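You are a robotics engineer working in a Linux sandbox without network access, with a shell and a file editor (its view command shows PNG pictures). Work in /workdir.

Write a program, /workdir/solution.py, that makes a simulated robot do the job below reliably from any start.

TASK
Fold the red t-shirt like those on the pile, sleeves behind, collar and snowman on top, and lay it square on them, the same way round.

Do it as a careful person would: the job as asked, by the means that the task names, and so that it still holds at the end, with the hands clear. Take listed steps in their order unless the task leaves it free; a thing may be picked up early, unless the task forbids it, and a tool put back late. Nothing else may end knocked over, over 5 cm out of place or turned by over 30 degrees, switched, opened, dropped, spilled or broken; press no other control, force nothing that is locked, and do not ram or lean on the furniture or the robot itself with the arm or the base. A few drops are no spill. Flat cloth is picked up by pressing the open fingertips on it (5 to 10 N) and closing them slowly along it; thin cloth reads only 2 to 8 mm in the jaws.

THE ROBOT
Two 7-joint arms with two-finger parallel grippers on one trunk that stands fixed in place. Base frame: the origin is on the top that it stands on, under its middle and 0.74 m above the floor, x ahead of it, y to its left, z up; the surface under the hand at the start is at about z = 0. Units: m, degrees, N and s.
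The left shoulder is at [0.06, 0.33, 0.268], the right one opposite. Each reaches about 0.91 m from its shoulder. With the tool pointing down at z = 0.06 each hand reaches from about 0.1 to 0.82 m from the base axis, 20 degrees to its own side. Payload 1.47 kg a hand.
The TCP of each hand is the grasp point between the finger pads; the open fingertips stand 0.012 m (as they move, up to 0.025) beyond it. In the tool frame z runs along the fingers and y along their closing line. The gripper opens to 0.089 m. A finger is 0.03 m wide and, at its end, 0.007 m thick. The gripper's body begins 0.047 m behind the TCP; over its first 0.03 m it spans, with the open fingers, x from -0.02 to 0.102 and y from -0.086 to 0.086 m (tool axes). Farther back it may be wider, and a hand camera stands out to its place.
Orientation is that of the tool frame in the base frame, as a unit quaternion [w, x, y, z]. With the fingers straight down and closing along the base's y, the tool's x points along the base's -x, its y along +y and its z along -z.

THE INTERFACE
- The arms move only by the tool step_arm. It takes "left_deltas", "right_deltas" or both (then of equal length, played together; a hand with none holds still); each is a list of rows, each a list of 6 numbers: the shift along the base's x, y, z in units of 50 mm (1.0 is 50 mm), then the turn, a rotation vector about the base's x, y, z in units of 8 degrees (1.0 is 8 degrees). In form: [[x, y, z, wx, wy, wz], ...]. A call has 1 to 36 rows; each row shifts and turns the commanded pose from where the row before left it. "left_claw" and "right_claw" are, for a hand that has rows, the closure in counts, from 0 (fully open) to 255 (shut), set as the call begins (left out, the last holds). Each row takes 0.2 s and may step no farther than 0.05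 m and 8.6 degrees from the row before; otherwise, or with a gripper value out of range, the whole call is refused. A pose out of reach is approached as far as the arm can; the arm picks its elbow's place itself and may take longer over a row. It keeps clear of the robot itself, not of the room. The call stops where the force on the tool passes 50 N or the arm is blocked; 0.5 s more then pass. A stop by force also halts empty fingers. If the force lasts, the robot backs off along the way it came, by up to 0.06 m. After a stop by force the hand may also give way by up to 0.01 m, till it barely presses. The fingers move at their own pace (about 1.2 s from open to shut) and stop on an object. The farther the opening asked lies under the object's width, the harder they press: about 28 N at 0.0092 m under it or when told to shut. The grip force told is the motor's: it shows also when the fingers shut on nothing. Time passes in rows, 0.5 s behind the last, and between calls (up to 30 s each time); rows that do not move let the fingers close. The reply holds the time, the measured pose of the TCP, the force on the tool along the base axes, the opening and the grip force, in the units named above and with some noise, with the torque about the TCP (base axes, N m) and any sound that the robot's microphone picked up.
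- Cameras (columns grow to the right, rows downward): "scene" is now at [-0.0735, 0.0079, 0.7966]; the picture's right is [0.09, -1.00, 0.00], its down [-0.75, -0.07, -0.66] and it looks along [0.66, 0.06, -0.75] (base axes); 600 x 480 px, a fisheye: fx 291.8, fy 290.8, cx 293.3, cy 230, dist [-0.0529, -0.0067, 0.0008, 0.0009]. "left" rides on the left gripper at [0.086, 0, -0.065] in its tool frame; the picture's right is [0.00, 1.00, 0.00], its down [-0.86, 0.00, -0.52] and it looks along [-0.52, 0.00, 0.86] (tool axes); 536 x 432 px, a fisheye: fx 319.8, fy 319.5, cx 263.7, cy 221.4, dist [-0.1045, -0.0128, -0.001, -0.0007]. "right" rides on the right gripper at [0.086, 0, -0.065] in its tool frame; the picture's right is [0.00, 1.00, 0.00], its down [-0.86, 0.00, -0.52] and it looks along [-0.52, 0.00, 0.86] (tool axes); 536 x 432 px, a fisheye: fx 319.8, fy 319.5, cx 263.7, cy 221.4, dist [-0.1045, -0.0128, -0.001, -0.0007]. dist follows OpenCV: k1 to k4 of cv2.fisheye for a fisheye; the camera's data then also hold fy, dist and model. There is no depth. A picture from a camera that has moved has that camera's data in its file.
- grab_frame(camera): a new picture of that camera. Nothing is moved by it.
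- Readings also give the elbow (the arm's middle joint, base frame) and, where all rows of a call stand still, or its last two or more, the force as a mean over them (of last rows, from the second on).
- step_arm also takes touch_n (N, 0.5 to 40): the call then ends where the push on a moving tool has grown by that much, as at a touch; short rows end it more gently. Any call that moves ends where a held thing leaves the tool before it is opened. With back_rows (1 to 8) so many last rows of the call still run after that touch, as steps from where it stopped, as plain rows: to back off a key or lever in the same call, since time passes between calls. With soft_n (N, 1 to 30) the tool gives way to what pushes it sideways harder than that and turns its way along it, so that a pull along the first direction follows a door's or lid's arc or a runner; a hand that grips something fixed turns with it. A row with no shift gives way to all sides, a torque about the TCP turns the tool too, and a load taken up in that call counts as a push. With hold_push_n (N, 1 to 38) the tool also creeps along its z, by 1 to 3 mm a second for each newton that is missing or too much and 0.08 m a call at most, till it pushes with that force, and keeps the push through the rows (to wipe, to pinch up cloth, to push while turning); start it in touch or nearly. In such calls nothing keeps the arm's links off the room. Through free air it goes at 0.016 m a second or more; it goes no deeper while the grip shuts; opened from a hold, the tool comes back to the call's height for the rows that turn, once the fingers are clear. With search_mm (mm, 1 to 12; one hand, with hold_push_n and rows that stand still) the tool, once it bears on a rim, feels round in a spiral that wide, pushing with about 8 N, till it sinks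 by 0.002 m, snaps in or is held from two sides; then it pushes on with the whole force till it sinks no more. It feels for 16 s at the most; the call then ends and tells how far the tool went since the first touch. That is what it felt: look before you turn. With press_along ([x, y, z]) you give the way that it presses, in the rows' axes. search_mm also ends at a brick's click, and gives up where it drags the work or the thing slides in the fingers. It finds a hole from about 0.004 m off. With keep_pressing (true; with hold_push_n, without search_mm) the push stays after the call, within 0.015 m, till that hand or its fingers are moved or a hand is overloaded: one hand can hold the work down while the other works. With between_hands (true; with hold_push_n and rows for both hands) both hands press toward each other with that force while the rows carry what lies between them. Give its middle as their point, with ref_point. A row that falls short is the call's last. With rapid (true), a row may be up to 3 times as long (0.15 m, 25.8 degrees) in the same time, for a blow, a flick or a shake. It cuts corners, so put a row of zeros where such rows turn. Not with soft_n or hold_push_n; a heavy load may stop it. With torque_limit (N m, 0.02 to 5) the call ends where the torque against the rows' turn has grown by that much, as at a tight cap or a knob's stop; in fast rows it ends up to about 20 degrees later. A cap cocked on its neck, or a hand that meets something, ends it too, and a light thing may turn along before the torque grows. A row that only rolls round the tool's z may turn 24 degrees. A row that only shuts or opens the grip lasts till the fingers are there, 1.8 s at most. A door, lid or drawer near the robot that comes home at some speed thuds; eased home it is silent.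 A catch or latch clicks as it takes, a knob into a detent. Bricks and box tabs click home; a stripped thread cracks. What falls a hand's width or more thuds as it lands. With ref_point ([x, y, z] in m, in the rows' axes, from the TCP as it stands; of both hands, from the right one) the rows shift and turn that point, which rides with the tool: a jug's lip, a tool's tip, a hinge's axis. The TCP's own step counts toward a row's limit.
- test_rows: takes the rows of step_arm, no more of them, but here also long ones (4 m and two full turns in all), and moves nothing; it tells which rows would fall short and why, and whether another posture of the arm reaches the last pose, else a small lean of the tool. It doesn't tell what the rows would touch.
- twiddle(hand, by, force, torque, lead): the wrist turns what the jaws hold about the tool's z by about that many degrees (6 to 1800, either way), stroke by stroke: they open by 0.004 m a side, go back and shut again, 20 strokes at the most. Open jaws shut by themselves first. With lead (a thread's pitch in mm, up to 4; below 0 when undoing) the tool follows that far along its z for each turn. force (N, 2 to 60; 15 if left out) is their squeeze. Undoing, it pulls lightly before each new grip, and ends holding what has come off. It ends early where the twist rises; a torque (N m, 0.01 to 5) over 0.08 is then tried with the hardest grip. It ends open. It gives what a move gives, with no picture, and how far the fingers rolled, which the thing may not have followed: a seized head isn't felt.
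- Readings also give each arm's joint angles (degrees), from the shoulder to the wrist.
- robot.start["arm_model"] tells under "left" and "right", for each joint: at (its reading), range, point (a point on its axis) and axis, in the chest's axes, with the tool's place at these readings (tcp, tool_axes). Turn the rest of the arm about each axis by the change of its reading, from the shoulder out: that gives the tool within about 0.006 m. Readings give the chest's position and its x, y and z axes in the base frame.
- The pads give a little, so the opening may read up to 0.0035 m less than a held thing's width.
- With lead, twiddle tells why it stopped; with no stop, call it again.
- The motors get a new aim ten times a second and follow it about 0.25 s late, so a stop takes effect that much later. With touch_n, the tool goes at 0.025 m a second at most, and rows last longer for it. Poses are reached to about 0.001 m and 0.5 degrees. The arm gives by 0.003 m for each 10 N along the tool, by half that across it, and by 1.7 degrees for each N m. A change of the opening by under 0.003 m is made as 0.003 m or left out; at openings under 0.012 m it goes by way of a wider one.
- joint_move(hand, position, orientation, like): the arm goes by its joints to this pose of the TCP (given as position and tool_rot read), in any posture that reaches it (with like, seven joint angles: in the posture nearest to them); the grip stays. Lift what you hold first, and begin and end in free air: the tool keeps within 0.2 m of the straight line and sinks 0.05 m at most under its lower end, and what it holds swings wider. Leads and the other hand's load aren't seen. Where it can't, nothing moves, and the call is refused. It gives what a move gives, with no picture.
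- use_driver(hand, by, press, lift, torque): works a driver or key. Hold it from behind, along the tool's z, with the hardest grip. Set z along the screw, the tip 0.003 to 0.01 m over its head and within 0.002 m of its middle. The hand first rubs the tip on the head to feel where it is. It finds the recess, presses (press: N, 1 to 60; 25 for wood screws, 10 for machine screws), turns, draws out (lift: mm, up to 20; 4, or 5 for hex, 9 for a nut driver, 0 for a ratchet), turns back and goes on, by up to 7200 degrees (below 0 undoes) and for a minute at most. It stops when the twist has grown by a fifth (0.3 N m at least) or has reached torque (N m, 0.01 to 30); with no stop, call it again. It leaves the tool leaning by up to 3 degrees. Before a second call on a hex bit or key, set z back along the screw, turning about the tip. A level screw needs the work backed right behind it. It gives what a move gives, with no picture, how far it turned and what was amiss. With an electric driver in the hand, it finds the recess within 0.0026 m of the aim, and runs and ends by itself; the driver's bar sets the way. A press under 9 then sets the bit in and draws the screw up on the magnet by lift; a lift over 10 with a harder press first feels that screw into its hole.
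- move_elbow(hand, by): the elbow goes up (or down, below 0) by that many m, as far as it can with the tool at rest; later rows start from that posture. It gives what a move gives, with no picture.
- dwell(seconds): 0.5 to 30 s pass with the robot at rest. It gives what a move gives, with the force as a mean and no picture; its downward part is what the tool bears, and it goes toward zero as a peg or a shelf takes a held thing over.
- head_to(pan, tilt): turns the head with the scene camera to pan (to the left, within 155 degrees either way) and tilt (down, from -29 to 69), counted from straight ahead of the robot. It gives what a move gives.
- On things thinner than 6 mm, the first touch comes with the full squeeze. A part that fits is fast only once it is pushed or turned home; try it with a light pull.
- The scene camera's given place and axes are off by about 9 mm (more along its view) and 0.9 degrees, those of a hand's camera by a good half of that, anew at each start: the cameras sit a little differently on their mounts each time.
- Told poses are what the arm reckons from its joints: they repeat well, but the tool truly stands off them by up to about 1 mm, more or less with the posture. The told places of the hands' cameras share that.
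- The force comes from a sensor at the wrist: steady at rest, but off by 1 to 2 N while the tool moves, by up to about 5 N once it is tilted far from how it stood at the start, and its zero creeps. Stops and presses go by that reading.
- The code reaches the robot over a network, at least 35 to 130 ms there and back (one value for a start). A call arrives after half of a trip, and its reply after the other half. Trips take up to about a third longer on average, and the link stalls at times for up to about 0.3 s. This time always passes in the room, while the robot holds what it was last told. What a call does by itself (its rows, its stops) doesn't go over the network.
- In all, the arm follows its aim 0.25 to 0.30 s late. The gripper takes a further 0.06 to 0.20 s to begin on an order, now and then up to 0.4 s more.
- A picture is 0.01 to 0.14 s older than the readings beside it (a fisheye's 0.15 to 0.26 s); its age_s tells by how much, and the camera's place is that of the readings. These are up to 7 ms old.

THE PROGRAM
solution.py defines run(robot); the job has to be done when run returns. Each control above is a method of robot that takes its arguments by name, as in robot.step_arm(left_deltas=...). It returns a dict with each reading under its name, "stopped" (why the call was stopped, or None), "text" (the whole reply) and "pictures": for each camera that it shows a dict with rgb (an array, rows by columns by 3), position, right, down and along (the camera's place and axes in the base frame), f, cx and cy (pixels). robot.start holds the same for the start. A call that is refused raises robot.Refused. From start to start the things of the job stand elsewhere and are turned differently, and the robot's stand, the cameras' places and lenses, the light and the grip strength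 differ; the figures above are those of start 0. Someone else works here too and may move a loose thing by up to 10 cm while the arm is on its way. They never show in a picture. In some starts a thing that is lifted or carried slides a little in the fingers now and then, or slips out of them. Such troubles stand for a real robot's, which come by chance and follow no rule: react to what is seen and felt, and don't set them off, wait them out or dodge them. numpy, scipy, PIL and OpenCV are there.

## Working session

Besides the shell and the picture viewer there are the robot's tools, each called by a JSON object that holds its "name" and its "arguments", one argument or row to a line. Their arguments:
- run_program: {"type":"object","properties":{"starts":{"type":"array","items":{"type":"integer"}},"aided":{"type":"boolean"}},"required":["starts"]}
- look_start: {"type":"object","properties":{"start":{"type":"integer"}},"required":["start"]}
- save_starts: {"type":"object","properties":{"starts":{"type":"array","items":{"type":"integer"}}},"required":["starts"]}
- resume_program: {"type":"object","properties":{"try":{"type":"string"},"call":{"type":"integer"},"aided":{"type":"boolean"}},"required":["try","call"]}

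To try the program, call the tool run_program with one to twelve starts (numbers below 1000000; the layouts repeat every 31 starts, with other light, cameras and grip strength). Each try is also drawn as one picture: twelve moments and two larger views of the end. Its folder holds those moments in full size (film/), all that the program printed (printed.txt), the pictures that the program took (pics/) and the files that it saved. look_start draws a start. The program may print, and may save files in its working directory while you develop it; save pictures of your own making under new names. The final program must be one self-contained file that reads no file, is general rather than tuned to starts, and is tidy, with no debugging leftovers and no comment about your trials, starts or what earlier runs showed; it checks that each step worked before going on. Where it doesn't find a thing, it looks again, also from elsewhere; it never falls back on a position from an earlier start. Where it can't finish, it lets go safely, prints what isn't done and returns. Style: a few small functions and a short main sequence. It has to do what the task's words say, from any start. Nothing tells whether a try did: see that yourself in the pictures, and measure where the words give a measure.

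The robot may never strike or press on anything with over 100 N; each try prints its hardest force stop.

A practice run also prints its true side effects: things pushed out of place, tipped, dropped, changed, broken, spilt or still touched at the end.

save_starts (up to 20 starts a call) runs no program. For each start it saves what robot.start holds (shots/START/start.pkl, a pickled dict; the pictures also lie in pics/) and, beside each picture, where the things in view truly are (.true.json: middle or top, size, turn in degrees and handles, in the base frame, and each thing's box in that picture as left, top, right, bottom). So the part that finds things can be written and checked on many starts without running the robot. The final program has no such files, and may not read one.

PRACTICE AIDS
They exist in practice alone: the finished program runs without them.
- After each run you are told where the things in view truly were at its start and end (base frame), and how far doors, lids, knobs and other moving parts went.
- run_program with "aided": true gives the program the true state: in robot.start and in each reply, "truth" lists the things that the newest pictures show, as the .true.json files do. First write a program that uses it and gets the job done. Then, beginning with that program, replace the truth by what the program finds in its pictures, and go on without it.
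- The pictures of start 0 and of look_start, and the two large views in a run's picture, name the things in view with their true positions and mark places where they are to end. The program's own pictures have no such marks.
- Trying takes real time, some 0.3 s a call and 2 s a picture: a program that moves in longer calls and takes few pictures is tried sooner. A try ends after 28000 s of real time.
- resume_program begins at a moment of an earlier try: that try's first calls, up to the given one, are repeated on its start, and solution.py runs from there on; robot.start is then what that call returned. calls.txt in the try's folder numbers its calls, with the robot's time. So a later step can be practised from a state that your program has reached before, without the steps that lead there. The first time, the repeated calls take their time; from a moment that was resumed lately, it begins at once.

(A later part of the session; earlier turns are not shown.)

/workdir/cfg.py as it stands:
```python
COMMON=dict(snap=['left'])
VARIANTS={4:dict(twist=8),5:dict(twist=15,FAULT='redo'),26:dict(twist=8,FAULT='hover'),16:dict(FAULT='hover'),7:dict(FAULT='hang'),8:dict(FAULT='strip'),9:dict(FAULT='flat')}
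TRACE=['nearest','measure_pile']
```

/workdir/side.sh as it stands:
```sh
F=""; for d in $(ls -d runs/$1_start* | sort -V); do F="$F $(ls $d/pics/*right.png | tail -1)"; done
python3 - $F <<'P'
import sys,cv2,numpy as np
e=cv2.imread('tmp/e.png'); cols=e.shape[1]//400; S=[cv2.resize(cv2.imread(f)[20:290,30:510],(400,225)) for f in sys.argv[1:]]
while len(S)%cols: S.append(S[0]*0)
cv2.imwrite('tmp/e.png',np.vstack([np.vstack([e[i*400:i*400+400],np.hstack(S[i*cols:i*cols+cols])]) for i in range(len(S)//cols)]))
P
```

```bash
cd /workdir && cut -c1-260 runs/020_start16/log.txt | grep -v '^   T' | sed -n 55,130p
```

```text
73 step_arm t=113.0  | l [0.305,0.116,0.181] Fx0.4 Fz0.1 w0.0299 g0.0 q[22,2,-9,133,39,88,120] | r [0.372,0.003,0.18] Fx0.2 Fz-0.1 w0.0292 g0.2 q[40,40,-15,80,39,116,-83]
75 head_to t=114.1  | l [0.305,0.116,0.181] Fx0.4 Fz0.0 w0.0299 g0.0 q[22,2,-9,133,40,89,119] | r [0.372,0.003,0.18] Fx0.2 Fz0.0 w0.0292 g0.0 q[40,40,-15,80,39,116,-83]
76 joint_move t=116.6  | l [0.305,0.116,0.18] Fx0.3 Fz-0.1 w0.0299 g0.1 q[22,2,-9,133,40,89,119] | r [0.36,-0.3,0.27] Fx0.2 Fz-0.2 w0.0292 g0.1 q[5,-35,0,141,0,74,6]
77 joint_move t=118.2  | l [0.42,0.08,0.33] Fx0.1 Fz-0.4 w0.0299 g0.1 q[31,-8,4,109,1,79,124] | r [0.36,-0.3,0.27] Fx0.1 Fz-0.2 w0.0292 g0.0 q[5,-35,0,141,0,74,6]
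78 step_arm t=119.8  | l [0.42,0.08,0.33] Fx0.1 Fz-0.1 w0.0888 g0.2 q[31,-8,4,109,1,79,124] | r [0.36,-0.3,0.27] Fx0.1 Fz-0.2 w0.0888 g0.1 q[5,-35,0,141,0,74,6]
80 joint_move t=121.7  | l [0.301,0.171,0.355] Fx0.1 Fz-0.2 w0.0883 g0.1 q[15,-14,20,109,-2,112,119] | r [0.36,-0.3,0.27] Fx0.2 Fz-0.2 w0.0888 g0.0 q[6,-35,0,141,0,74,6]
83 joint_move t=124.1  | l [0.291,0.302,0.355] Fx-0.2 Fz-0.4 w0.0883 g0.0 q[4,-28,12,122,-10,109,99] | r [0.36,-0.3,0.27] Fx0.2 Fz-0.2 w0.0888 g0.0 q[6,-35,0,141,0,74,6]
   nearest c=[0.278, 0.336] yaw=31.6 L=0.190 W=0.171 span=0.177 rag=0.003 motif=[0.019, 0.006] top=0.050
   nearest c=[0.277, 0.338] yaw=31.6 L=0.189 W=0.166 span=0.173 rag=0.004 motif=[0.017, 0.001] top=0.050
   nearest c=[0.277, 0.338] yaw=31.6 L=0.189 W=0.165 span=0.173 rag=0.004 motif=[0.017, 0.001] top=0.051
   measure_pile c=[0.277, 0.338] yaw=31.6 L=0.189 W=0.165 span=0.173 rag=0.004 motif=[0.017, 0.001] top=0.059
86 joint_move t=128.2  | l [0.268,-0.058,0.39] Fx0.0 Fz-0.3 w0.0888 g0.1 q[67,11,0,76,-8,112,155] | r [0.36,-0.3,0.27] Fx0.2 Fz-0.3 w0.0888 g0.1 q[5,-35,0,141,0,74,6]
   nearest c=[0.258, 0.011] yaw=33.4 L=0.206 W=0.165 span=0.187 rag=0.013 motif=[0.013, 0.004] top=0.012
89 joint_move t=132.0  | l [0.279,0.168,0.16] Fx0.0 Fz-0.3 w0.0883 g0.1 q[34,-41,2,164,4,52,156] | r [0.36,-0.3,0.27] Fx0.2 Fz-0.1 w0.0888 g0.0 q[5,-35,0,141,0,74,6]
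90 joint_move t=134.6  | l [0.279,0.168,0.16] Fx0.0 Fz-0.4 w0.0883 g0.0 q[34,-41,2,164,4,52,156] | r [0.378,0.017,0.159] Fx0.8 Fz0.2 w0.0888 g0.1 q[31,4,13,125,12,50,-87]
91 step_arm t=136.6  | l [0.309,0.121,0.04] Fx0.4 Fz0.2 w0.0476 g0.3 q[33,-6,7,162,6,18,158] | r [0.38,0.014,0.037] Fx0.1 Fz0.9 w0.0467 g0.3 q[28,19,14,130,26,31,-104]
93 step_arm t=139.0  | l [0.309,0.12,0.03] Fx-1.0 Fz6.7 w0.0481 g1.3 q[33,-3,7,162,7,16,158] | r [0.38,0.015,0.033] Fx-0.1 Fz6.4 w0.0471 g1.1 q[28,20,14,130,26,31,-104]
94 step_arm t=140.8  | l [0.31,0.12,0.032] Fx0.1 Fz6.5 w0.0028 g28.2 q[33,-3,7,162,5,16,159] | r [0.38,0.014,0.032] Fx-0.9 Fz6.4 w0.0 g21.8 q[28,20,14,130,26,31,-104]
96 step_arm t=143.6  | l [0.311,0.119,0.034] Fx0.5 Fz1.2 w0.0297 g0.1 q[33,-4,7,162,5,16,159] | r [0.38,0.014,0.034] Fx0.6 Fz1.6 w0.0299 g0.0 q[28,19,14,130,26,31,-104]
98 step_arm t=145.5  | l [0.308,0.121,0.176] Fx0.3 Fz-0.3 w0.0299 g0.1 q[32,-30,7,155,6,50,158] | r [0.379,0.014,0.175] Fx0.0 Fz-0.1 w0.0299 g0.0 q[26,2,14,125,22,52,-96]
100 head_to t=146.6  | l [0.308,0.121,0.175] Fx0.1 Fz-0.5 w0.0299 g0.0 q[32,-29,7,154,6,50,158] | r [0.379,0.014,0.175] Fx0.2 Fz-0.1 w0.0299 g0.0 q[26,2,14,125,22,53,-96]
101 joint_move t=149.4  | l [0.308,0.121,0.175] Fx0.1 Fz-0.4 w0.0299 g0.0 q[32,-29,7,154,6,50,158] | r [0.36,-0.3,0.27] Fx0.1 Fz0.0 w0.0299 g0.0 q[5,-35,0,141,0,74,6]
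102 joint_move t=151.1  | l [0.421,0.08,0.33] Fx0.0 Fz-0.4 w0.0299 g0.1 q[32,-8,2,109,0,79,124] | r [0.36,-0.3,0.27] Fx0.1 Fz0.0 w0.0299 g0.1 q[5,-35,0,141,0,74,5]
103 step_arm t=152.9  | l [0.42,0.08,0.33] Fx0.0 Fz-0.6 w0.0888 g0.1 q[32,-8,2,109,0,79,125] | r [0.36,-0.3,0.27] Fx0.1 Fz0.1 w0.0888 g0.1 q[5,-35,0,141,0,74,5]
105 joint_move t=154.7  | l [0.301,0.171,0.355] Fx-0.1 Fz-0.6 w0.0888 g0.1 q[14,-14,20,109,-2,111,119] | r [0.36,-0.3,0.27] Fx0.1 Fz0.0 w0.0888 g0.0 q[5,-35,0,141,0,74,5]
108 joint_move t=157.0  | l [0.291,0.301,0.355] Fx-0.3 Fz-0.5 w0.0888 g0.0 q[4,-28,12,122,-9,109,99] | r [0.36,-0.3,0.27] Fx0.1 Fz-0.1 w0.0888 g0.0 q[5,-35,0,141,0,74,5]
   nearest c=[0.278, 0.336] yaw=31.6 L=0.190 W=0.170 span=0.177 rag=0.004 motif=[0.019, 0.006] top=0.050
   nearest c=[0.277, 0.338] yaw=31.6 L=0.189 W=0.166 span=0.173 rag=0.004 motif=[0.017, 0.001] top=0.050
   nearest c=[0.277, 0.338] yaw=31.6 L=0.189 W=0.165 span=0.173 rag=0.004 motif=[0.017, 0.001] top=0.052
   measure_pile c=[0.277, 0.338] yaw=31.6 L=0.189 W=0.165 span=0.173 rag=0.004 motif=[0.017, 0.001] top=0.060
111 joint_move t=161.0  | l [0.275,-0.055,0.39] Fx-0.3 Fz-0.7 w0.0888 g0.0 q[66,11,0,75,-9,112,154] | r [0.36,-0.3,0.27] Fx0.1 Fz-0.1 w0.0888 g0.2 q[5,-35,0,141,0,74,5]
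   nearest c=[0.265, 0.014] yaw=33.8 L=0.202 W=0.164 span=0.190 rag=0.014 motif=[0.016, 0.005] top=0.012
114 joint_move t=164.8  | l [0.283,0.17,0.16] Fx0.1 Fz-0.3 w0.0888 g0.1 q[33,-40,2,164,4,52,156] | r [0.36,-0.3,0.27] Fx0.1 Fz-0.1 w0.0888 g0.1 q[5,-35,0,141,0,74,5]
115 joint_move t=167.4  | l [0.283,0.17,0.16] Fx0.1 Fz-0.2 w0.0888 g0.1 q[33,-40,2,164,4,52,156] | r [0.382,0.02,0.159] Fx0.1 Fz-0.5 w0.0888 g0.0 q[31,5,12,124,12,50,-87]
116 step_arm t=169.4  | l [0.313,0.122,0.04] Fx-0.1 Fz0.0 w0.0467 g0.0 q[33,-5,6,162,6,18,158] | r [0.385,0.016,0.037] Fx0.0 Fz0.4 w0.0471 g0.1 q[28,20,14,129,25,32,-104]
118 step_arm t=171.9  | l [0.314,0.122,0.03] Fx-1.6 Fz7.2 w0.0471 g1.4 q[33,-3,7,162,7,16,156] | r [0.386,0.017,0.032] Fx-0.9 Fz6.7 w0.0476 g1.9 q[28,21,14,128,25,32,-104]
119 step_arm t=173.4  | l [0.315,0.122,0.032] Fx0.5 Fz5.9 w0.0032 g27.2 q[33,-3,6,162,7,16,156] | r [0.386,0.017,0.033] Fx-0.2 Fz5.6 w0.0 g19.2 q[28,20,14,129,25,32,-104]
121 step_arm t=175.9  | l [0.316,0.122,0.033] Fx0.7 Fz1.8 w0.0299 g0.0 q[33,-3,6,162,8,16,156] | r [0.387,0.017,0.034] Fx0.9 Fz1.9 w0.0299 g0.1 q[28,20,14,128,25,32,-104]
123 step_arm t=177.7  | l [0.313,0.123,0.175] Fx0.1 Fz-0.4 w0.0299 g0.2 q[31,-29,7,154,7,50,157] | r [0.386,0.016,0.175] Fx0.4 Fz0.3 w0.0299 g0.0 q[26,3,14,124,21,53,-97]
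125 head_to t=178.8  | l [0.313,0.123,0.175] Fx0.1 Fz-0.4 w0.0299 g0.2 q[31,-29,7,154,7,50,157] | r [0.385,0.016,0.175] Fx0.4 Fz0.2 w0.0299 g0.0 q[26,4,14,124,21,53,-97]
126 joint_move t=181.7  | l [0.313,0.123,0.175] Fx0.0 Fz-0.4 w0.0299 g0.2 q[31,-29,7,154,7,50,157] | r [0.36,-0.3,0.27] Fx0.1 Fz0.1 w0.0299 g0.0 q[5,-35,0,141,0,74,6]
127 joint_move t=183.3  | l [0.421,0.081,0.33] Fx0.1 Fz-0.5 w0.0299 g0.0 q[32,-8,3,109,0,79,124] | r [0.36,-0.3,0.27] Fx0.2 Fz0.2 w0.0299 g0.0 q[5,-35,0,141,0,74,6]
128 step_arm t=185.1  | l [0.42,0.08,0.33] Fx0.0 Fz-0.6 w0.0883 g0.0 q[32,-8,3,109,0,79,124] | r [0.36,-0.3,0.27] Fx0.2 Fz0.0 w0.0888 g0.1 q[5,-35,0,141,0,74,6]
130 joint_move t=186.9  | l [0.301,0.171,0.355] Fx-0.3 Fz-0.3 w0.0883 g0.0 q[15,-14,20,109,-2,111,119] | r [0.36,-0.3,0.27] Fx0.1 Fz0.1 w0.0888 g0.0 q[5,-35,0,141,0,74,6]
133 joint_move t=190.0  | l [0.291,0.3,0.355] Fx0.0 Fz-0.7 w0.0883 g0.0 q[4,-28,13,122,-9,109,100] | r [0.36,-0.3,0.27] Fx0.3 Fz0.1 w0.0888 g0.1 q[5,-35,0,141,0,74,6]
   nearest c=[0.278, 0.336] yaw=31.6 L=0.190 W=0.171 span=0.177 rag=0.004 motif=[0.019, 0.006] top=0.050
   nearest c=[0.276, 0.338] yaw=31.6 L=0.190 W=0.166 span=0.173 rag=0.004 motif=[0.017, 0.001] top=0.050
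   nearest c=[0.276, 0.338] yaw=31.6 L=0.189 W=0.165 span=0.173 rag=0.004 motif=[0.017, 0.001] top=0.051
   measure_pile c=[0.276, 0.338] yaw=31.6 L=0.189 W=0.165 span=0.173 rag=0.004 motif=[0.017, 0.001] top=0.059
136 joint_move t=194.0  | l [0.283,-0.053,0.39] Fx0.1 Fz-0.3 w0.0883 g0.1 q[64,11,1,75,-9,112,153] | r [0.36,-0.3,0.27] Fx0.2 Fz0.0 w0.0888 g0.0 q[5,-35,0,141,0,74,6]
   nearest c=[0.272, 0.016] yaw=34.6 L=0.200 W=0.163 span=0.191 rag=0.015 motif=[0.018, 0.005] top=0.012
139 joint_move t=197.9  | l [0.288,0.172,0.159] Fx0.1 Fz-0.2 w0.0883 g0.0 q[32,-39,2,163,4,52,155] | r [0.36,-0.3,0.27] Fx0.1 Fz0.0 w0.0888 g0.0 q[5,-35,0,141,0,74,6]
140 joint_move t=200.6  | l [0.288,0.172,0.16] Fx0.1 Fz-0.3 w0.0883 g0.1 q[32,-39,2,163,4,52,155] | r [0.388,0.024,0.16] Fx0.1 Fz-0.1 w0.0888 g0.0 q[31,6,13,122,11,50,-88]
141 step_arm t=202.6  | l [0.318,0.125,0.04] Fx0.2 Fz-0.1 w0.0471 g0.0 q[32,-5,7,162,6,18,158] | r [0.391,0.02,0.036] Fx0.0 Fz0.4 w0.0471 g0.0 q[30,21,12,127,26,34,-105]
143 step_arm t=205.1  | l [0.319,0.124,0.03] Fx-1.1 Fz6.6 w0.0481 g1.5 q[32,-2,7,162,7,16,157] | r [0.392,0.021,0.032] Fx-0.8 Fz6.5 w0.0476 g1.4 q[30,22,12,126,25,33,-105]
144 step_arm t=206.7  | l [0.321,0.124,0.032] Fx0.8 Fz5.9 w0.0032 g28.0 q[32,-2,7,162,7,15,157] | r [0.392,0.021,0.033] Fx-0.6 Fz6.0 w0.0 g23.0 q[30,22,12,127,25,33,-105]
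146 step_arm t=209.1  | l [0.322,0.123,0.033] Fx0.9 Fz1.9 w0.0292 g0.0 q[32,-3,7,162,7,16,157] | r [0.393,0.021,0.034] Fx1.0 Fz2.3 w0.0299 g0.1 q[30,21,12,126,25,34,-105]
148 step_arm t=210.9  | l [0.319,0.125,0.175] Fx0.4 Fz-0.3 w0.0292 g0.0 q[30,-28,7,154,7,49,157] | r [0.391,0.02,0.176] Fx-0.2 Fz0.2 w0.0299 g0.0 q[28,5,12,122,21,53,-98]
150 head_to t=212.1  | l [0.318,0.125,0.175] Fx0.3 Fz-0.4 w0.0292 g0.1 q[30,-28,7,154,7,49,157] | r [0.391,0.02,0.175] Fx0.0 Fz0.2 w0.0299 g0.1 q[28,5,12,122,21,54,-98]
151 joint_move t=214.9  | l [0.318,0.125,0.175] Fx0.4 Fz-0.4 w0.0292 g0.1 q[30,-28,7,154,7,49,157] | r [0.36,-0.3,0.27] Fx0.3 Fz0.2 w0.0299 g0.1 q[5,-35,0,141,0,74,6]
152 joint_move t=217.3  | l [0.419,0.08,0.33] Fx0.2 Fz-0.2 w0.0292 g0.1 q[31,-8,3,109,0,79,124] | r [0.36,-0.3,0.27] Fx0.2 Fz0.0 w0.0299 g0.1 q[5,-35,0,141,0,74,6]
153 step_arm t=219.1  | l [0.419,0.08,0.33] Fx0.3 Fz-0.2 w0.0883 g0.1 q[31,-8,3,109,0,79,124] | r [0.36,-0.3,0.27] Fx0.2 Fz0.0 w0.0883 g0.1 q[5,-35,0,141,0,74,6]
155 joint_move t=221.0  | l [0.301,0.172,0.355] Fx0.0 Fz-0.4 w0.0883 g0.1 q[14,-14,20,109,-2,112,119] | r [0.36,-0.3,0.27] Fx0.2 Fz0.0 w0.0883 g0.1 q[5,-35,0,141,0,74,6]
158 joint_move t=223.5  | l [0.291,0.301,0.355] Fx0.0 Fz-0.6 w0.0883 g0.1 q[4,-28,12,122,-9,109,99] | r [0.36,-0.3,0.27] Fx0.2 Fz0.1 w0.0883 g0.1 q[5,-35,1,141,0,74,6]
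   nearest c=[0.278, 0.336] yaw=31.6 L=0.190 W=0.170 span=0.177 rag=0.004 motif=[0.018, 0.006] top=0.050
   nearest c=[0.277, 0.338] yaw=31.5 L=0.190 W=0.166 span=0.173 rag=0.004 motif=[0.017, 0.001] top=0.050
   nearest c=[0.277, 0.338] yaw=31.6 L=0.189 W=0.165 span=0.173 rag=0.004 motif=[0.017, 0.001] top=0.051
   measure_pile c=[0.277, 0.338] yaw=31.6 L=0.189 W=0.165 span=0.173 rag=0.004 motif=[0.017, 0.001] top=0.059
161 joint_move t=227.4  | l [0.29,-0.05,0.389] Fx0.0 Fz-0.6 w0.0888 g0.2 q[64,11,0,75,-9,111,152] | r [0.36,-0.3,0.27] Fx0.3 Fz0.0 w0.0883 g0.1 q[5,-35,0,141,0,74,6]
   nearest c=[0.28, 0.019] yaw=35.5 L=0.201 W=0.161 span=0.192 rag=0.016 motif=[0.018, 0.005] top=0.012
164 joint_move t=231.3  | l [0.292,0.175,0.16] Fx0.3 Fz-0.3 w0.0883 g0.1 q[31,-39,2,163,4,51,155] | r [0.36,-0.3,0.27] Fx0.2 Fz0.0 w0.0883 g0.0 q[5,-35,0,141,0,74,6]
165 joint_move t=234.0  | l [0.292,0.175,0.16] Fx0.3 Fz-0.3 w0.0883 g0.1 q[31,-39,2,163,4,51,155] | r [0.396,0.029,0.159] Fx0.2 Fz-0.1 w0.0883 g0.1 q[30,8,13,120,10,51,-88]
166 step_arm t=236.1  | l [0.326,0.127,0.04] Fx0.2 Fz-0.3 w0.0465 g0.1 q[31,-4,6,161,6,19,157] | r [0.398,0.026,0.037] Fx0.2 Fz0.7 w0.0467 g0.0 q[30,22,12,125,25,34,-106]
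168 step_arm t=238.5  | l [0.327,0.126,0.03] Fx-1.5 Fz7.4 w0.0471 g1.1 q[31,-1,7,160,7,16,156] | r [0.399,0.027,0.033] Fx-0.6 Fz6.6 w0.0471 g0.8 q[30,23,12,124,24,34,-106]
169 step_arm t=240.3  | l [0.328,0.126,0.031] Fx-0.7 Fz8.6 w0.0032 g28.3 q[31,-2,7,160,6,16,157] | r [0.4,0.027,0.033] Fx-1.1 Fz7.6 w0.0 g23.0 q[30,23,12,125,24,34,-105]
171 step_arm t=243.4  | l [0.329,0.126,0.033] Fx0.7 Fz1.2 w0.0292 g0.0 q[31,-2,6,160,6,17,157] | r [0.4,0.027,0.035] Fx0.4 Fz1.6 w0.0299 g0.0 q[30,23,12,124,24,34,-105]
```

View /workdir/runs/020_start16/film.png

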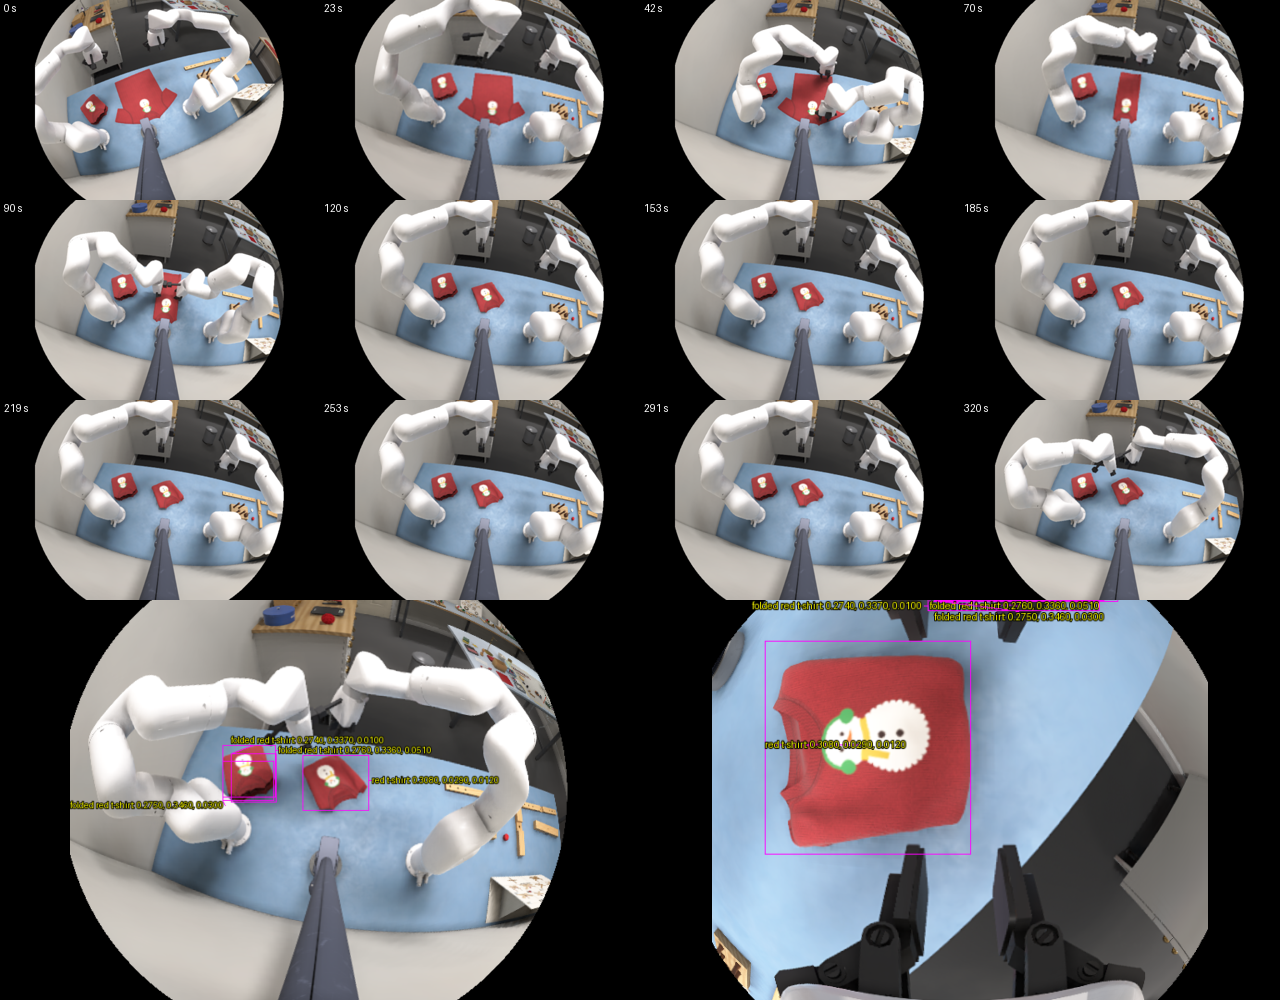

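```bash
cd /workdir && cut -c1-220 runs/020_start7/log.txt | grep -v '^   T' | grep -v 'top=0.05\|head_to' | sed -n 18,75p; python3 ev.py 020 x
```

```text
27 step_arm t=46.2  | l [0.442,-0.096,0.034] Fx0.2 Fz-0.1 w0.0419 g0.0 q[48,34,1,103,-1,43,53] | r [0.116,-0.124,0.033] Fx0.1 Fz0.0 w0.0416 g0.0 q[71,-19,-6,174,20,35,43]
29 step_arm t=48.6  | l [0.443,-0.098,0.026] Fx-1.0 Fz7.4 w0.0422 g1.2 q[48,35,1,103,-1,42,54] | r [0.117,-0.122,0.029] Fx0.6 Fz6.8 w0.0416 g0.7 q[72,-18,-6,174,21,33,42]
30 step_arm t=54.3  | l [0.443,-0.098,0.027] Fx-0.9 Fz7.0 w0.005 g18.3 q[47,35,1,103,0,41,53] | r [0.117,-0.122,0.03] Fx0.7 Fz5.9 w0.005 g5.6 q[72,-18,-6,174,21,33,43]
   PILE [[0.322, 0.289], -7.0]
32 step_arm t=56.2  | l [0.441,-0.065,0.115] Fx-0.9 Fz-0.2 w0.0043 g17.9 q[52,19,-4,114,-10,42,60] | r [0.113,-0.096,0.117] Fx1.6 Fz-0.5 w0.0043 g5.3 q[68,-32,-1,165,15,55,52]
FAULT hang
34 step_arm t=58.6  | l [0.449,-0.008,0.25] Fx-1.3 Fz-0.4 w0.0043 g17.6 q[48,2,-4,112,-8,58,48] | r [0.118,-0.008,0.25] Fx1.5 Fz-0.4 w0.0043 g5.1 q[69,-25,1,137,15,74,64]
36 step_arm t=66.5  | l [0.438,-0.115,0.05] Fx-1.4 Fz-0.4 w0.0043 g18.2 q[55,31,-3,107,-11,36,60] | r [0.106,-0.116,0.05] Fx1.2 Fz0.1 w0.0043 g6.0 q[69,-24,-1,174,23,38,49]
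38 step_arm t=68.0  | l [0.438,-0.115,0.05] Fx-0.2 Fz-0.5 w0.0297 g0.0 q[55,31,-3,107,-11,36,60] | r [0.106,-0.115,0.05] Fx0.4 Fz-0.1 w0.0297 g0.1 q[69,-24,0,174,23,38,50]
40 step_arm t=70.9  | l [0.438,-0.116,0.179] Fx0.1 Fz-0.2 w0.0297 g0.0 q[54,20,-2,101,-9,53,57] | r [0.106,-0.115,0.18] Fx0.5 Fz-0.1 w0.0297 g0.2 q[64,-46,0,162,14,71,59]
43 joint_move t=74.2  | l [0.438,-0.116,0.179] Fx0.0 Fz-0.1 w0.0297 g0.1 q[54,20,-2,101,-9,53,57] | r [0.36,-0.3,0.271] Fx-0.2 Fz0.1 w0.0297 g0.1 q[6,-35,0,141,0,74,6]
44 joint_move t=76.4  | l [0.42,0.08,0.33] Fx-0.1 Fz-0.1 w0.0297 g0.1 q[34,-8,0,109,0,79,125] | r [0.36,-0.3,0.27] Fx0.1 Fz0.0 w0.0297 g0.1 q[6,-35,0,141,0,74,6]
45 step_arm t=78.1  | l [0.42,0.08,0.33] Fx0.1 Fz-0.3 w0.0884 g0.1 q[34,-8,0,109,0,79,125] | r [0.36,-0.3,0.27] Fx0.3 Fz0.2 w0.0888 g0.1 q[6,-35,0,141,0,74,6]
47 joint_move t=80.1  | l [0.338,0.125,0.355] Fx0.1 Fz0.0 w0.0884 g0.1 q[36,-2,4,97,-4,112,125] | r [0.36,-0.3,0.27] Fx0.4 Fz0.2 w0.0888 g0.0 q[6,-35,0,141,0,74,6]
50 joint_move t=82.8  | l [0.327,0.256,0.354] Fx0.4 Fz-0.3 w0.0884 g0.0 q[8,-18,14,113,-8,109,106] | r [0.36,-0.3,0.27] Fx0.2 Fz-0.3 w0.0888 g0.2 q[6,-35,0,141,0,74,6]
   nearest c=[0.324, 0.291] yaw=-7.0 L=0.189 W=0.166 span=0.174 rag=0.005 motif=[0.017, -0.001] top=0.049
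53 joint_move t=87.2  | l [0.266,-0.095,0.39] Fx0.3 Fz-0.3 w0.0884 g0.1 q[69,20,-1,63,-8,116,156] | r [0.36,-0.301,0.27] Fx0.2 Fz-0.2 w0.0888 g0.0 q[6,-35,0,141,0,74,6]
   nearest c=[0.262, -0.026] yaw=-3.2 L=0.394 W=0.240 span=0.322 rag=0.080 motif=[-0.076, -0.033] top=0.003
56 joint_move t=91.5  | l [0.429,-0.151,0.139] Fx-0.2 Fz-0.3 w0.0884 g0.1 q[50,31,3,89,-2,60,50] | r [0.36,-0.3,0.27] Fx0.1 Fz0.3 w0.0888 g0.1 q[6,-35,0,141,0,74,6]
57 joint_move t=93.6  | l [0.429,-0.151,0.139] Fx-0.1 Fz-0.2 w0.0884 g0.1 q[50,31,3,89,-2,60,50] | r [0.102,-0.132,0.14] Fx0.4 Fz-0.1 w0.0888 g0.1 q[64,-49,0,170,15,65,60]
58 step_arm t=95.3  | l [0.429,-0.15,0.034] Fx0.2 Fz0.2 w0.0416 g0.0 q[52,39,1,94,-1,46,50] | r [0.103,-0.132,0.034] Fx0.6 Fz0.0 w0.0419 g0.0 q[70,-24,-2,178,25,34,50]
60 step_arm t=97.8  | l [0.431,-0.151,0.028] Fx-1.1 Fz6.9 w0.0419 g1.0 q[52,40,1,94,-1,45,50] | r [0.104,-0.13,0.029] Fx-1.0 Fz7.0 w0.0422 g1.2 q[71,-22,-3,178,26,32,48]
61 step_arm t=99.5  | l [0.431,-0.151,0.029] Fx-0.3 Fz6.4 w0.0023 g28.0 q[52,40,1,94,-1,45,50] | r [0.104,-0.128,0.031] Fx1.5 Fz7.2 w0.004 g27.8 q[71,-22,-2,177,26,32,49]
63 step_arm t=101.3  | l [0.432,-0.119,0.114] Fx-0.6 Fz-0.6 w0.0023 g27.9 q[56,25,-4,106,-9,44,55] | r [0.103,-0.106,0.117] Fx0.9 Fz-0.2 w0.004 g27.8 q[65,-37,2,168,18,56,59]
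65 step_arm t=104.5  | l [0.449,-0.018,0.348] Fx-0.5 Fz-0.6 w0.0023 g28.3 q[50,2,-5,97,-7,74,46] | r [0.118,-0.018,0.348] Fx0.9 Fz-0.4 w0.004 g27.5 q[66,-27,2,123,14,90,67]
67 step_arm t=108.8  | l [0.449,0.132,0.171] Fx-0.5 Fz-0.8 w0.0023 g28.3 q[41,-8,-12,138,-9,42,36] | r [0.118,0.132,0.171] Fx0.9 Fz0.0 w0.004 g28.3 q[68,5,9,121,16,58,68]
69 step_arm t=113.4  | l [0.448,-0.06,0.045] Fx-0.1 Fz-0.3 w0.0023 g27.6 q[58,42,-4,88,-25,70,65] | r [0.118,-0.059,0.045] Fx0.7 Fz-0.1 w0.004 g27.9 q[72,-15,1,170,46,26,29]
71 step_arm t=115.0  | l [0.448,-0.059,0.045] Fx0.3 Fz-0.2 w0.029 g0.0 q[58,42,-4,88,-25,70,65] | r [0.118,-0.059,0.045] Fx0.3 Fz-0.1 w0.03 g0.1 q[72,-15,1,170,46,26,29]
73 step_arm t=117.2  | l [0.448,-0.059,0.161] Fx-0.1 Fz0.0 w0.029 g0.0 q[47,14,1,112,-10,47,54] | r [0.118,-0.059,0.159] Fx0.3 Fz-0.3 w0.03 g0.0 q[58,-30,9,156,21,62,55]
76 joint_move t=120.3  | l [0.448,-0.059,0.16] Fx0.1 Fz-0.1 w0.029 g0.1 q[47,14,1,113,-10,46,54] | r [0.36,-0.3,0.271] Fx0.4 Fz0.0 w0.03 g0.0 q[6,-35,0,141,0,74,5]
77 joint_move t=122.8  | l [0.42,0.08,0.33] Fx0.1 Fz-0.2 w0.029 g0.1 q[34,-8,0,109,0,79,125] | r [0.36,-0.3,0.27] Fx-0.1 Fz-0.2 w0.03 g0.1 q[6,-35,0,141,0,74,6]
78 step_arm t=124.7  | l [0.42,0.08,0.33] Fx0.2 Fz-0.1 w0.0888 g0.1 q[34,-8,0,109,0,79,125] | r [0.36,-0.3,0.269] Fx-0.1 Fz0.0 w0.0884 g0.0 q[6,-35,0,141,0,74,6]
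80 joint_move t=126.6  | l [0.338,0.126,0.354] Fx0.1 Fz0.0 w0.0888 g0.1 q[36,-2,4,97,-4,112,125] | r [0.36,-0.3,0.269] Fx0.1 Fz0.0 w0.0884 g0.0 q[6,-35,0,141,0,74,6]
83 joint_move t=129.5  | l [0.328,0.256,0.355] Fx0.0 Fz-0.2 w0.0888 g0.0 q[8,-18,14,113,-8,109,106] | r [0.36,-0.3,0.269] Fx0.0 Fz-0.1 w0.0884 g0.1 q[6,-35,0,141,0,74,6]
86 joint_move t=133.7  | l [0.271,-0.038,0.389] Fx0.0 Fz-0.4 w0.0888 g0.0 q[64,7,1,81,-9,110,154] | r [0.36,-0.3,0.269] Fx-0.1 Fz-0.2 w0.0884 g0.0 q[6,-35,0,141,0,74,6]
   nearest c=[0.267, 0.031] yaw=-3.3 L=0.393 W=0.158 span=0.195 rag=0.029 motif=[-0.069, -0.022] top=0.012
89 joint_move t=138.2  | l [0.434,-0.083,0.14] Fx0.1 Fz-0.3 w0.0888 g0.1 q[46,22,2,104,-1,54,45] | r [0.36,-0.3,0.269] Fx-0.3 Fz0.1 w0.0884 g0.1 q[6,-35,0,141,0,74,6]
90 joint_move t=140.4  | l [0.434,-0.083,0.14] Fx0.3 Fz-0.4 w0.0888 g0.2 q[46,22,2,104,-1,54,45] | r [0.107,-0.064,0.14] Fx0.2 Fz-0.2 w0.0884 g0.1 q[71,-30,-1,160,17,56,63]
91 step_arm t=142.1  | l [0.435,-0.084,0.034] Fx-0.2 Fz0.0 w0.0419 g0.1 q[46,32,2,107,-2,42,45] | r [0.108,-0.064,0.034] Fx0.3 Fz0.0 w0.0419 g0.1 q[75,-9,-2,165,29,31,51]
93 step_arm t=144.5  | l [0.435,-0.084,0.025] Fx-0.8 Fz7.4 w0.0422 g1.3 q[46,33,2,107,-2,40,46] | r [0.108,-0.062,0.028] Fx-0.4 Fz6.7 w0.0429 g0.9 q[76,-8,-2,165,31,29,49]
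94 step_arm t=146.2  | l [0.436,-0.084,0.026] Fx0.5 Fz6.2 w0.0 g17.6 q[46,33,2,107,-2,40,46] | r [0.108,-0.062,0.03] Fx0.9 Fz6.4 w0.0036 g28.0 q[75,-8,-2,165,31,29,49]
96 step_arm t=148.7  | l [0.436,-0.084,0.026] Fx0.1 Fz1.0 w0.03 g0.0 q[46,33,2,107,-2,40,46] | r [0.109,-0.061,0.03] Fx0.1 Fz0.2 w0.029 g0.2 q[75,-8,-2,165,30,29,49]
98 step_arm t=150.9  | l [0.433,-0.083,0.175] Fx0.2 Fz-0.4 w0.03 g0.1 q[45,19,3,101,-1,60,45] | r [0.108,-0.065,0.176] Fx0.0 Fz-0.5 w0.0297 g0.2 q[69,-34,0,156,16,64,64]
101 joint_move t=154.3  | l [0.434,-0.083,0.175] Fx0.1 Fz-0.4 w0.03 g0.1 q[45,20,3,101,-1,60,45] | r [0.361,-0.3,0.271] Fx0.8 Fz0.0 w0.0297 g0.1 q[6,-35,0,141,0,74,5]
102 joint_move t=156.7  | l [0.42,0.08,0.33] Fx0.0 Fz-0.2 w0.03 g0.0 q[40,-8,-5,109,-1,79,126] | r [0.36,-0.3,0.269] Fx0.0 Fz-0.1 w0.0297 g0.1 q[6,-35,0,141,0,74,6]
103 step_arm t=158.6  | l [0.42,0.08,0.33] Fx0.1 Fz-0.2 w0.0888 g0.1 q[41,-8,-5,109,-1,79,125] | r [0.36,-0.3,0.27] Fx0.1 Fz-0.1 w0.0888 g0.0 q[6,-35,0,141,0,74,6]
105 joint_move t=160.4  | l [0.338,0.125,0.355] Fx0.1 Fz-0.2 w0.0888 g0.0 q[42,-2,-2,97,-4,112,125] | r [0.36,-0.3,0.27] Fx0.2 Fz-0.1 w0.0888 g0.1 q[6,-35,0,141,0,74,6]
108 joint_move t=163.2  | l [0.327,0.255,0.355] Fx0.1 Fz-0.3 w0.0888 g0.1 q[8,-18,14,113,-8,109,106] | r [0.36,-0.3,0.27] Fx0.2 Fz0.0 w0.0888 g0.3 q[6,-35,0,141,0,74,6]
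111 joint_move t=167.3  | l [0.27,-0.055,0.389] Fx0.2 Fz-0.1 w0.0888 g0.1 q[66,10,1,76,-9,112,154] | r [0.36,-0.3,0.27] Fx0.2 Fz-0.2 w0.0888 g0.0 q[6,-35,0,141,0,74,6]
   nearest c=[0.267, 0.015] yaw=-1.4 L=0.394 W=0.168 span=0.191 rag=0.012 motif=[-0.07, -0.017] top=0.012
114 joint_move t=171.8  | l [0.439,-0.088,0.139] Fx0.0 Fz-0.2 w0.0888 g0.0 q[48,23,0,101,0,56,46] | r [0.36,-0.3,0.27] Fx0.0 Fz-0.1 w0.0888 g0.0 q[6,-35,0,141,0,74,6]
115 joint_move t=173.9  | l [0.439,-0.088,0.14] Fx0.1 Fz-0.1 w0.0888 g0.0 q[48,23,0,101,0,56,46] | r [0.111,-0.08,0.14] Fx0.3 Fz-0.2 w0.0888 g0.1 q[69,-33,-1,162,16,58,60]
116 step_arm t=175.6  | l [0.438,-0.088,0.035] Fx0.4 Fz-0.1 w0.0416 g0.0 q[48,32,0,106,0,41,46] | r [0.111,-0.08,0.034] Fx0.2 Fz0.0 w0.0416 g0.1 q[73,-12,-2,167,27,32,48]
118 step_arm t=178.0  | l [0.439,-0.089,0.026] Fx-1.0 Fz7.4 w0.0419 g1.8 q[48,34,0,106,-1,40,47] | r [0.112,-0.077,0.029] Fx-0.7 Fz6.3 w0.0419 g1.1 q[74,-10,-2,167,29,30,47]
119 step_arm t=179.7  | l [0.44,-0.089,0.027] Fx-0.3 Fz6.0 w0.0 g21.6 q[48,33,0,106,0,39,47] | r [0.112,-0.076,0.03] Fx0.6 Fz7.0 w0.0036 g28.1 q[74,-10,-2,167,28,31,48]
121 step_arm t=182.3  | l [0.44,-0.089,0.028] Fx0.0 Fz1.1 w0.03 g0.0 q[48,33,0,106,0,40,47] | r [0.112,-0.076,0.031] Fx0.4 Fz0.9 w0.0297 g0.1 q[73,-10,-2,167,28,31,48]
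123 step_arm t=184.6  | l [0.438,-0.088,0.174] Fx0.0 Fz-0.2 w0.03 g0.2 q[47,20,1,100,0,60,47] | r [0.111,-0.08,0.175] Fx0.2 Fz-0.2 w0.0297 g0.0 q[67,-37,0,158,15,65,61]
126 joint_move t=188.0  | l [0.438,-0.088,0.174] Fx0.0 Fz-0.1 w0.03 g0.0 q[47,20,1,100,0,60,47] | r [0.361,-0.3,0.27] Fx0.1 Fz-0.3 w0.0297 g0.1 q[6,-35,0,141,0,74,5]
== runs/020_start4 {'twist': 8} ['real 550']
  strip [0.274, 0.013] yaw=1.9 L=0.384 W=0.170 span=0.175 rag=0.003 motif=[-0.079, -0.001] top=0.012
   strip hem v [(-42, 2), (37, 1)] slv [-60, 50] top 0.02
  c [5, 2] corners [[82, -83], [90, 89], [-90, 85], [-89, -82]] hem [[-85, -46, 67], [-79, 40, 69]] slv [[-46, 22], [-45, 29]] neck [-92, 0, 63] top 0.096
  seen [0.304, 0.38] yaw=8.0 L=0.202 W=0.169 span=0.179 rag=0.006 motif=[0.012, -0.001] top=0.087
== runs/020_start7 {'FAULT': 'hang'} ['real 997']
    ! stopped in row 1 (left hand): the held thing left the tool; the commanded pose is now the measured one
  strip [0.262, -0.003] yaw=-0.6 L=0.394 W=0.169 span=0.205 rag=0.028 motif=[-0.069, -0.03] top=0.012
   strip hem v [(-30, 2), (6, 2)] slv [-19, 19] top 0.033
  c [-36, -308] corners [[193, -346], [151, -196], [-202, -258], [-191, -417]] hem [[181, -301, 2], [129, -271, 2]] slv [[-126, -335], [-128, -297]] neck [-201, -374, 2] top 0.033
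  seen [0.324, 0.291] yaw=-6.9 L=0.189 W=0.166 span=0.174 rag=0.005 motif=[0.017, -0.001] top=0.058
== runs/020_start16 {'FAULT': 'hover'} ['real 1283']
226 joint_move REFUSED it found no way there; nothing moved
  strip [0.296, 0.025] yaw=37.3 L=0.200 W=0.161 span=0.193 rag=0.016 motif=[0.019, 0.006] top=0.012
   strip hem v [(-119, 14), (-24, 9)] slv [-28, -7] top 0.035
  c [-131, -280] corners [[-33, -337], [-50, -199], [-229, -202], [-202, -390]] hem [[-214, -373, 13], [-224, -258, 9]] slv [[-173, -290], [-186, -261]] neck [-220, -286, 4] top 0.035
  seen [0.277, 0.338] yaw=31.6 L=0.189 W=0.165 span=0.173 rag=0.004 motif=[0.017, 0.001] top=0.058
```

View /workdir/runs/020_start7/film.png

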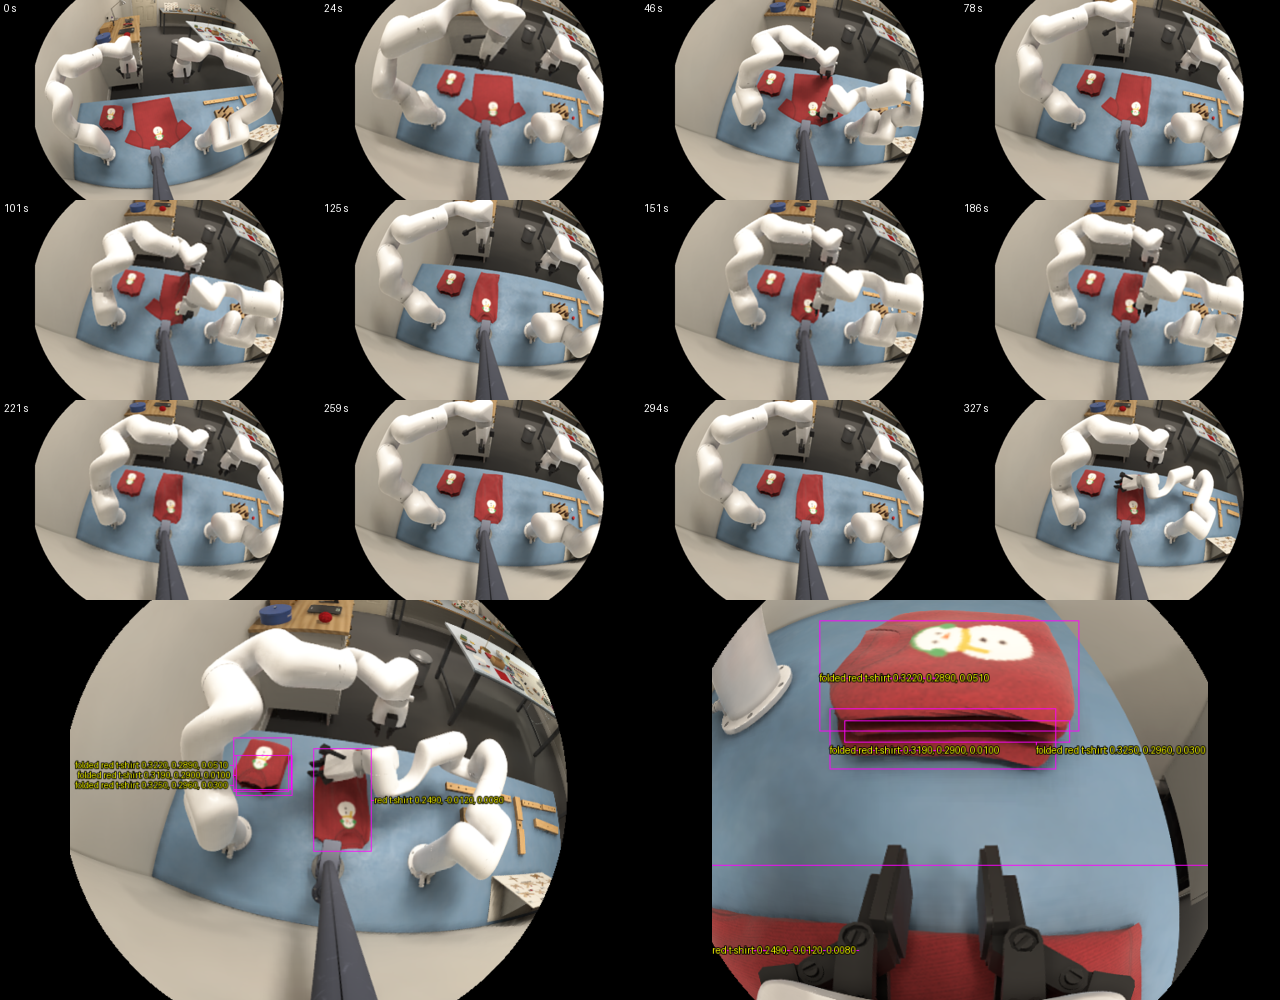

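```bash
cd /workdir && python3 ev.py 020 >/dev/null; sh side.sh 020; cat strips.py; cat tk.py | head -40
```

```text
import sys,glob,json,numpy as np,cv2,geo
ims=[]
for pat in sys.argv[1:]:
  for d in sorted(glob.glob(f'runs/{pat}_start*' if '_' not in pat else f'runs/{pat}'),key=lambda d:int(d.split('start')[1])):
    for f in sorted(glob.glob(d+'/pics/*left.json')):
        j=json.load(open(f))
        if abs(j['position'][2]-0.48)<0.008 and int(f.split('/')[-1][:3])>36 and j['along'][2]<-0.97:
            p=geo.load(f[:-4]+'png'); U,V=np.meshgrid(np.arange(0.5,0.04,-0.001),np.arange(0.16,-0.13,-0.001),indexing='ij')
            uv=geo.project(p,np.dstack([U,V,np.full_like(U,0.012)])).astype(np.float32)
            im=cv2.remap(p['rgb'],uv[...,0],uv[...,1],cv2.INTER_CUBIC); cv2.putText(im,d[5:]+' '+f.split('/')[-1][:3],(3,14),0,0.5,(255,255,255),1); ims.append(im)
cols=min(5,len(ims))
while len(ims)%cols: ims.append(ims[0]*0)
geo.save('tmp/s.png',np.vstack([np.hstack(ims[i:i+cols]) for i in range(0,len(ims),cols)]))
import sys,glob,re,json,numpy as np
rows=[]
for pat in sys.argv[1:]:
  for d in sorted(glob.glob(f'runs/{pat}_start*'),key=lambda d:int(d.split('start')[1])):
    L=open(d+'/log.txt').read().split('\n'); T=[{k:json.loads(v) for k,v in (w.split('=') for w in l.split()[1:])} for l in L if l.startswith('   T ')]
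    st=[l for l in L if 'top=0.012' in l][0]; mu=float(st.split('motif=[')[1].split(',')[0])
    f=lambda p:'%4d%4d%4d'%tuple(np.round(np.array(p)*1000))
    w=[re.findall(r' w([\d.]+) g([\d.]+)',l) for l in L if 'step_arm' in l][5]
    rows.append((mu,d[5:].ljust(12)+' mu %.3f'%mu+' neck'+'|'.join(f(t['neck']) for t in T[1:5])+' slv'+'|'.join(f(t['own_corners'][2]) for t in T[2:6])+' %s %s'%w[1]))
for r in sorted(rows): print(r[1])
```

View /workdir/tmp/e.png

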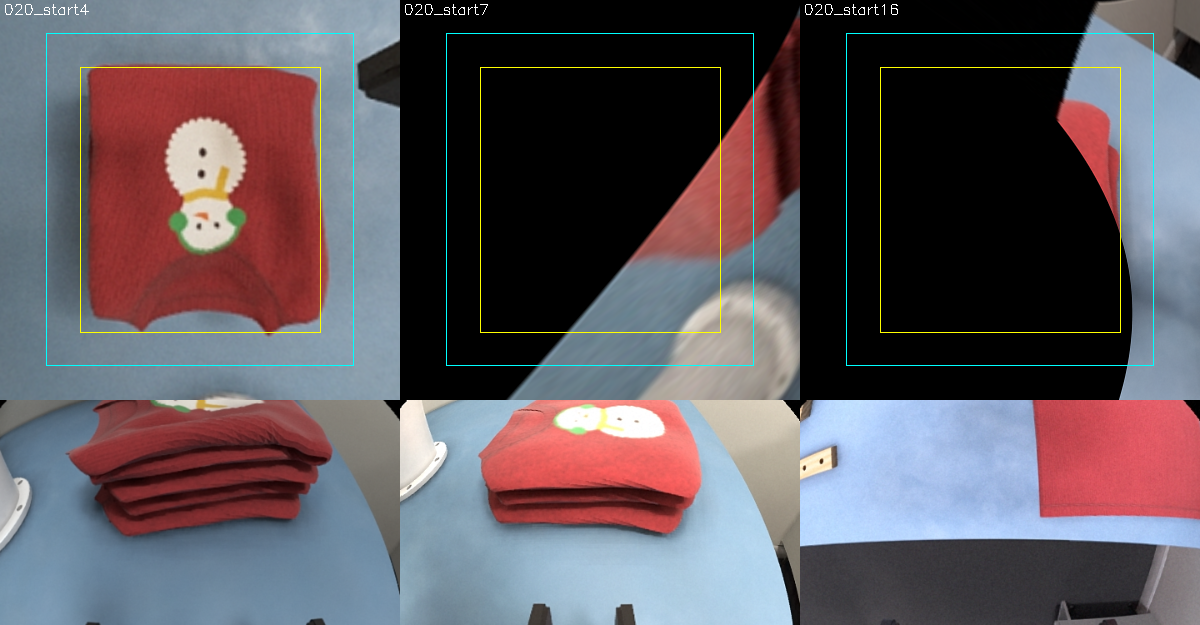

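```bash
cd /workdir && ls runs/020_start4 runs/020_start4/film | head -40; cat runs/020_start4/printed.txt | head; head -5 runs/020_start4/calls.txt | cut -c1-200; cat dry.py | head -60
```

```text
runs/020_start4:
calls.txt
film
film.png
log.txt
pics
printed.txt
solution.py

runs/020_start4/film:
00_0s.png
01_12s.png
02_24s.png
03_38s.png
04_47s.png
05_70s.png
06_80s.png
07_97s.png
08_107s.png
09_118s.png
10_142s.png
11_144s.png
Done: the shirt lies folded on the pile.
1 1.7 s head_to
2 5.7 s joint_move
3 11.9 s joint_move
4 12.8 s step_arm
5 12.9 s grab_frame
import sys,numpy as np,pickle,mock,sol
from k3 import piles
from sol import Garment
exec(open("cfg.py").read()); P0=dict(getattr(sol,'P',{}))
Z,LP=sol.lay_in_z,sol.lay_on_pile
def go(i,verbose=False,pile=None):
    if P0: sol.P.update(P0); sol.P.update(COMMON); sol.P.update(VARIANTS.get(i,{}))
    c,al=pile or piles[i]
    P=Garment(np.array(c),al,0.189,0.166,0.173,0.004,np.array(c),0.061)
    dy=0.05 if i==1 else 0
    shirt=Garment(np.array([0.262,-0.029+dy]),5,0.397,0.3,0.472,0.088,np.array([0.18,-0.03+dy]),0.003)
    strip=Garment(np.array([0.272,0.015]),0,0.39,0.162,0.166,0.004,np.array([0.19,0.015]),0.012)
    stage=[0]; bundle=Garment(np.array([0.272,0.012]),al,0.2,0.162,0.18,0.004,np.array([0.28,0.015]),0.012)
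    def garments(picture,z):
        top=P.top+(0.025 if stage[0]==3 else 0)
        if z>0.03:
            return [sol.replace(P,motif=P.centre+(picture['position'][:2]-P.centre)*(top-z)/(top-picture['position'][2]))]
        return [[shirt,strip,bundle,bundle][stage[0]]]
    sol.garments=garments
    fault=[{**COMMON,**VARIANTS.get(i,{})}.get('FAULT')]
    def cu(rig,sc,*a):
        k='hover' if rig.hanging else 'strip' if len(a)==2 else 'flat'
        if k==fault[0]:
            fault[0]=None
            if k=='hover': stage[0]=2
            raise sol.Trouble(k)
    sol.check_unmoved=cu
    def z(rig,bed,w):
        if fault[0] in('hang','slipl','slipr'): fault[0]=None; rig.move(sol.lengthwise(bed,-0.02,0.25)); raise sol.Trouble('hang')
        Z(rig,bed,w); stage[0]=1
    def l(*a): LP(*a); stage[0]=3
    sol.lay_in_z,sol.lay_on_pile=z,l; sol.print=lambda *a:None if a[0].startswith('Done') else print(*a)
    r=mock.Robot(pickle.load(open(f'shots/{i}/start.pkl','rb')),verbose); sol.run(r)
    return f"{i} {c} {al} t={r.t:.0f} "+str({k:(round(float(v),3),n) for k,(v,n) in r.worst.items() if v<0.04 and not(k[1:]=='lim' and v>0.006) and not(k=='rfar' and v>0.01) and not(k=='arms' and v>0.018)})
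if __name__=='__main__':
    L=[int(a) for a in sys.argv[1:]] or range(31)
    for i in L: print(go(i,len(L)==1),flush=True)
```

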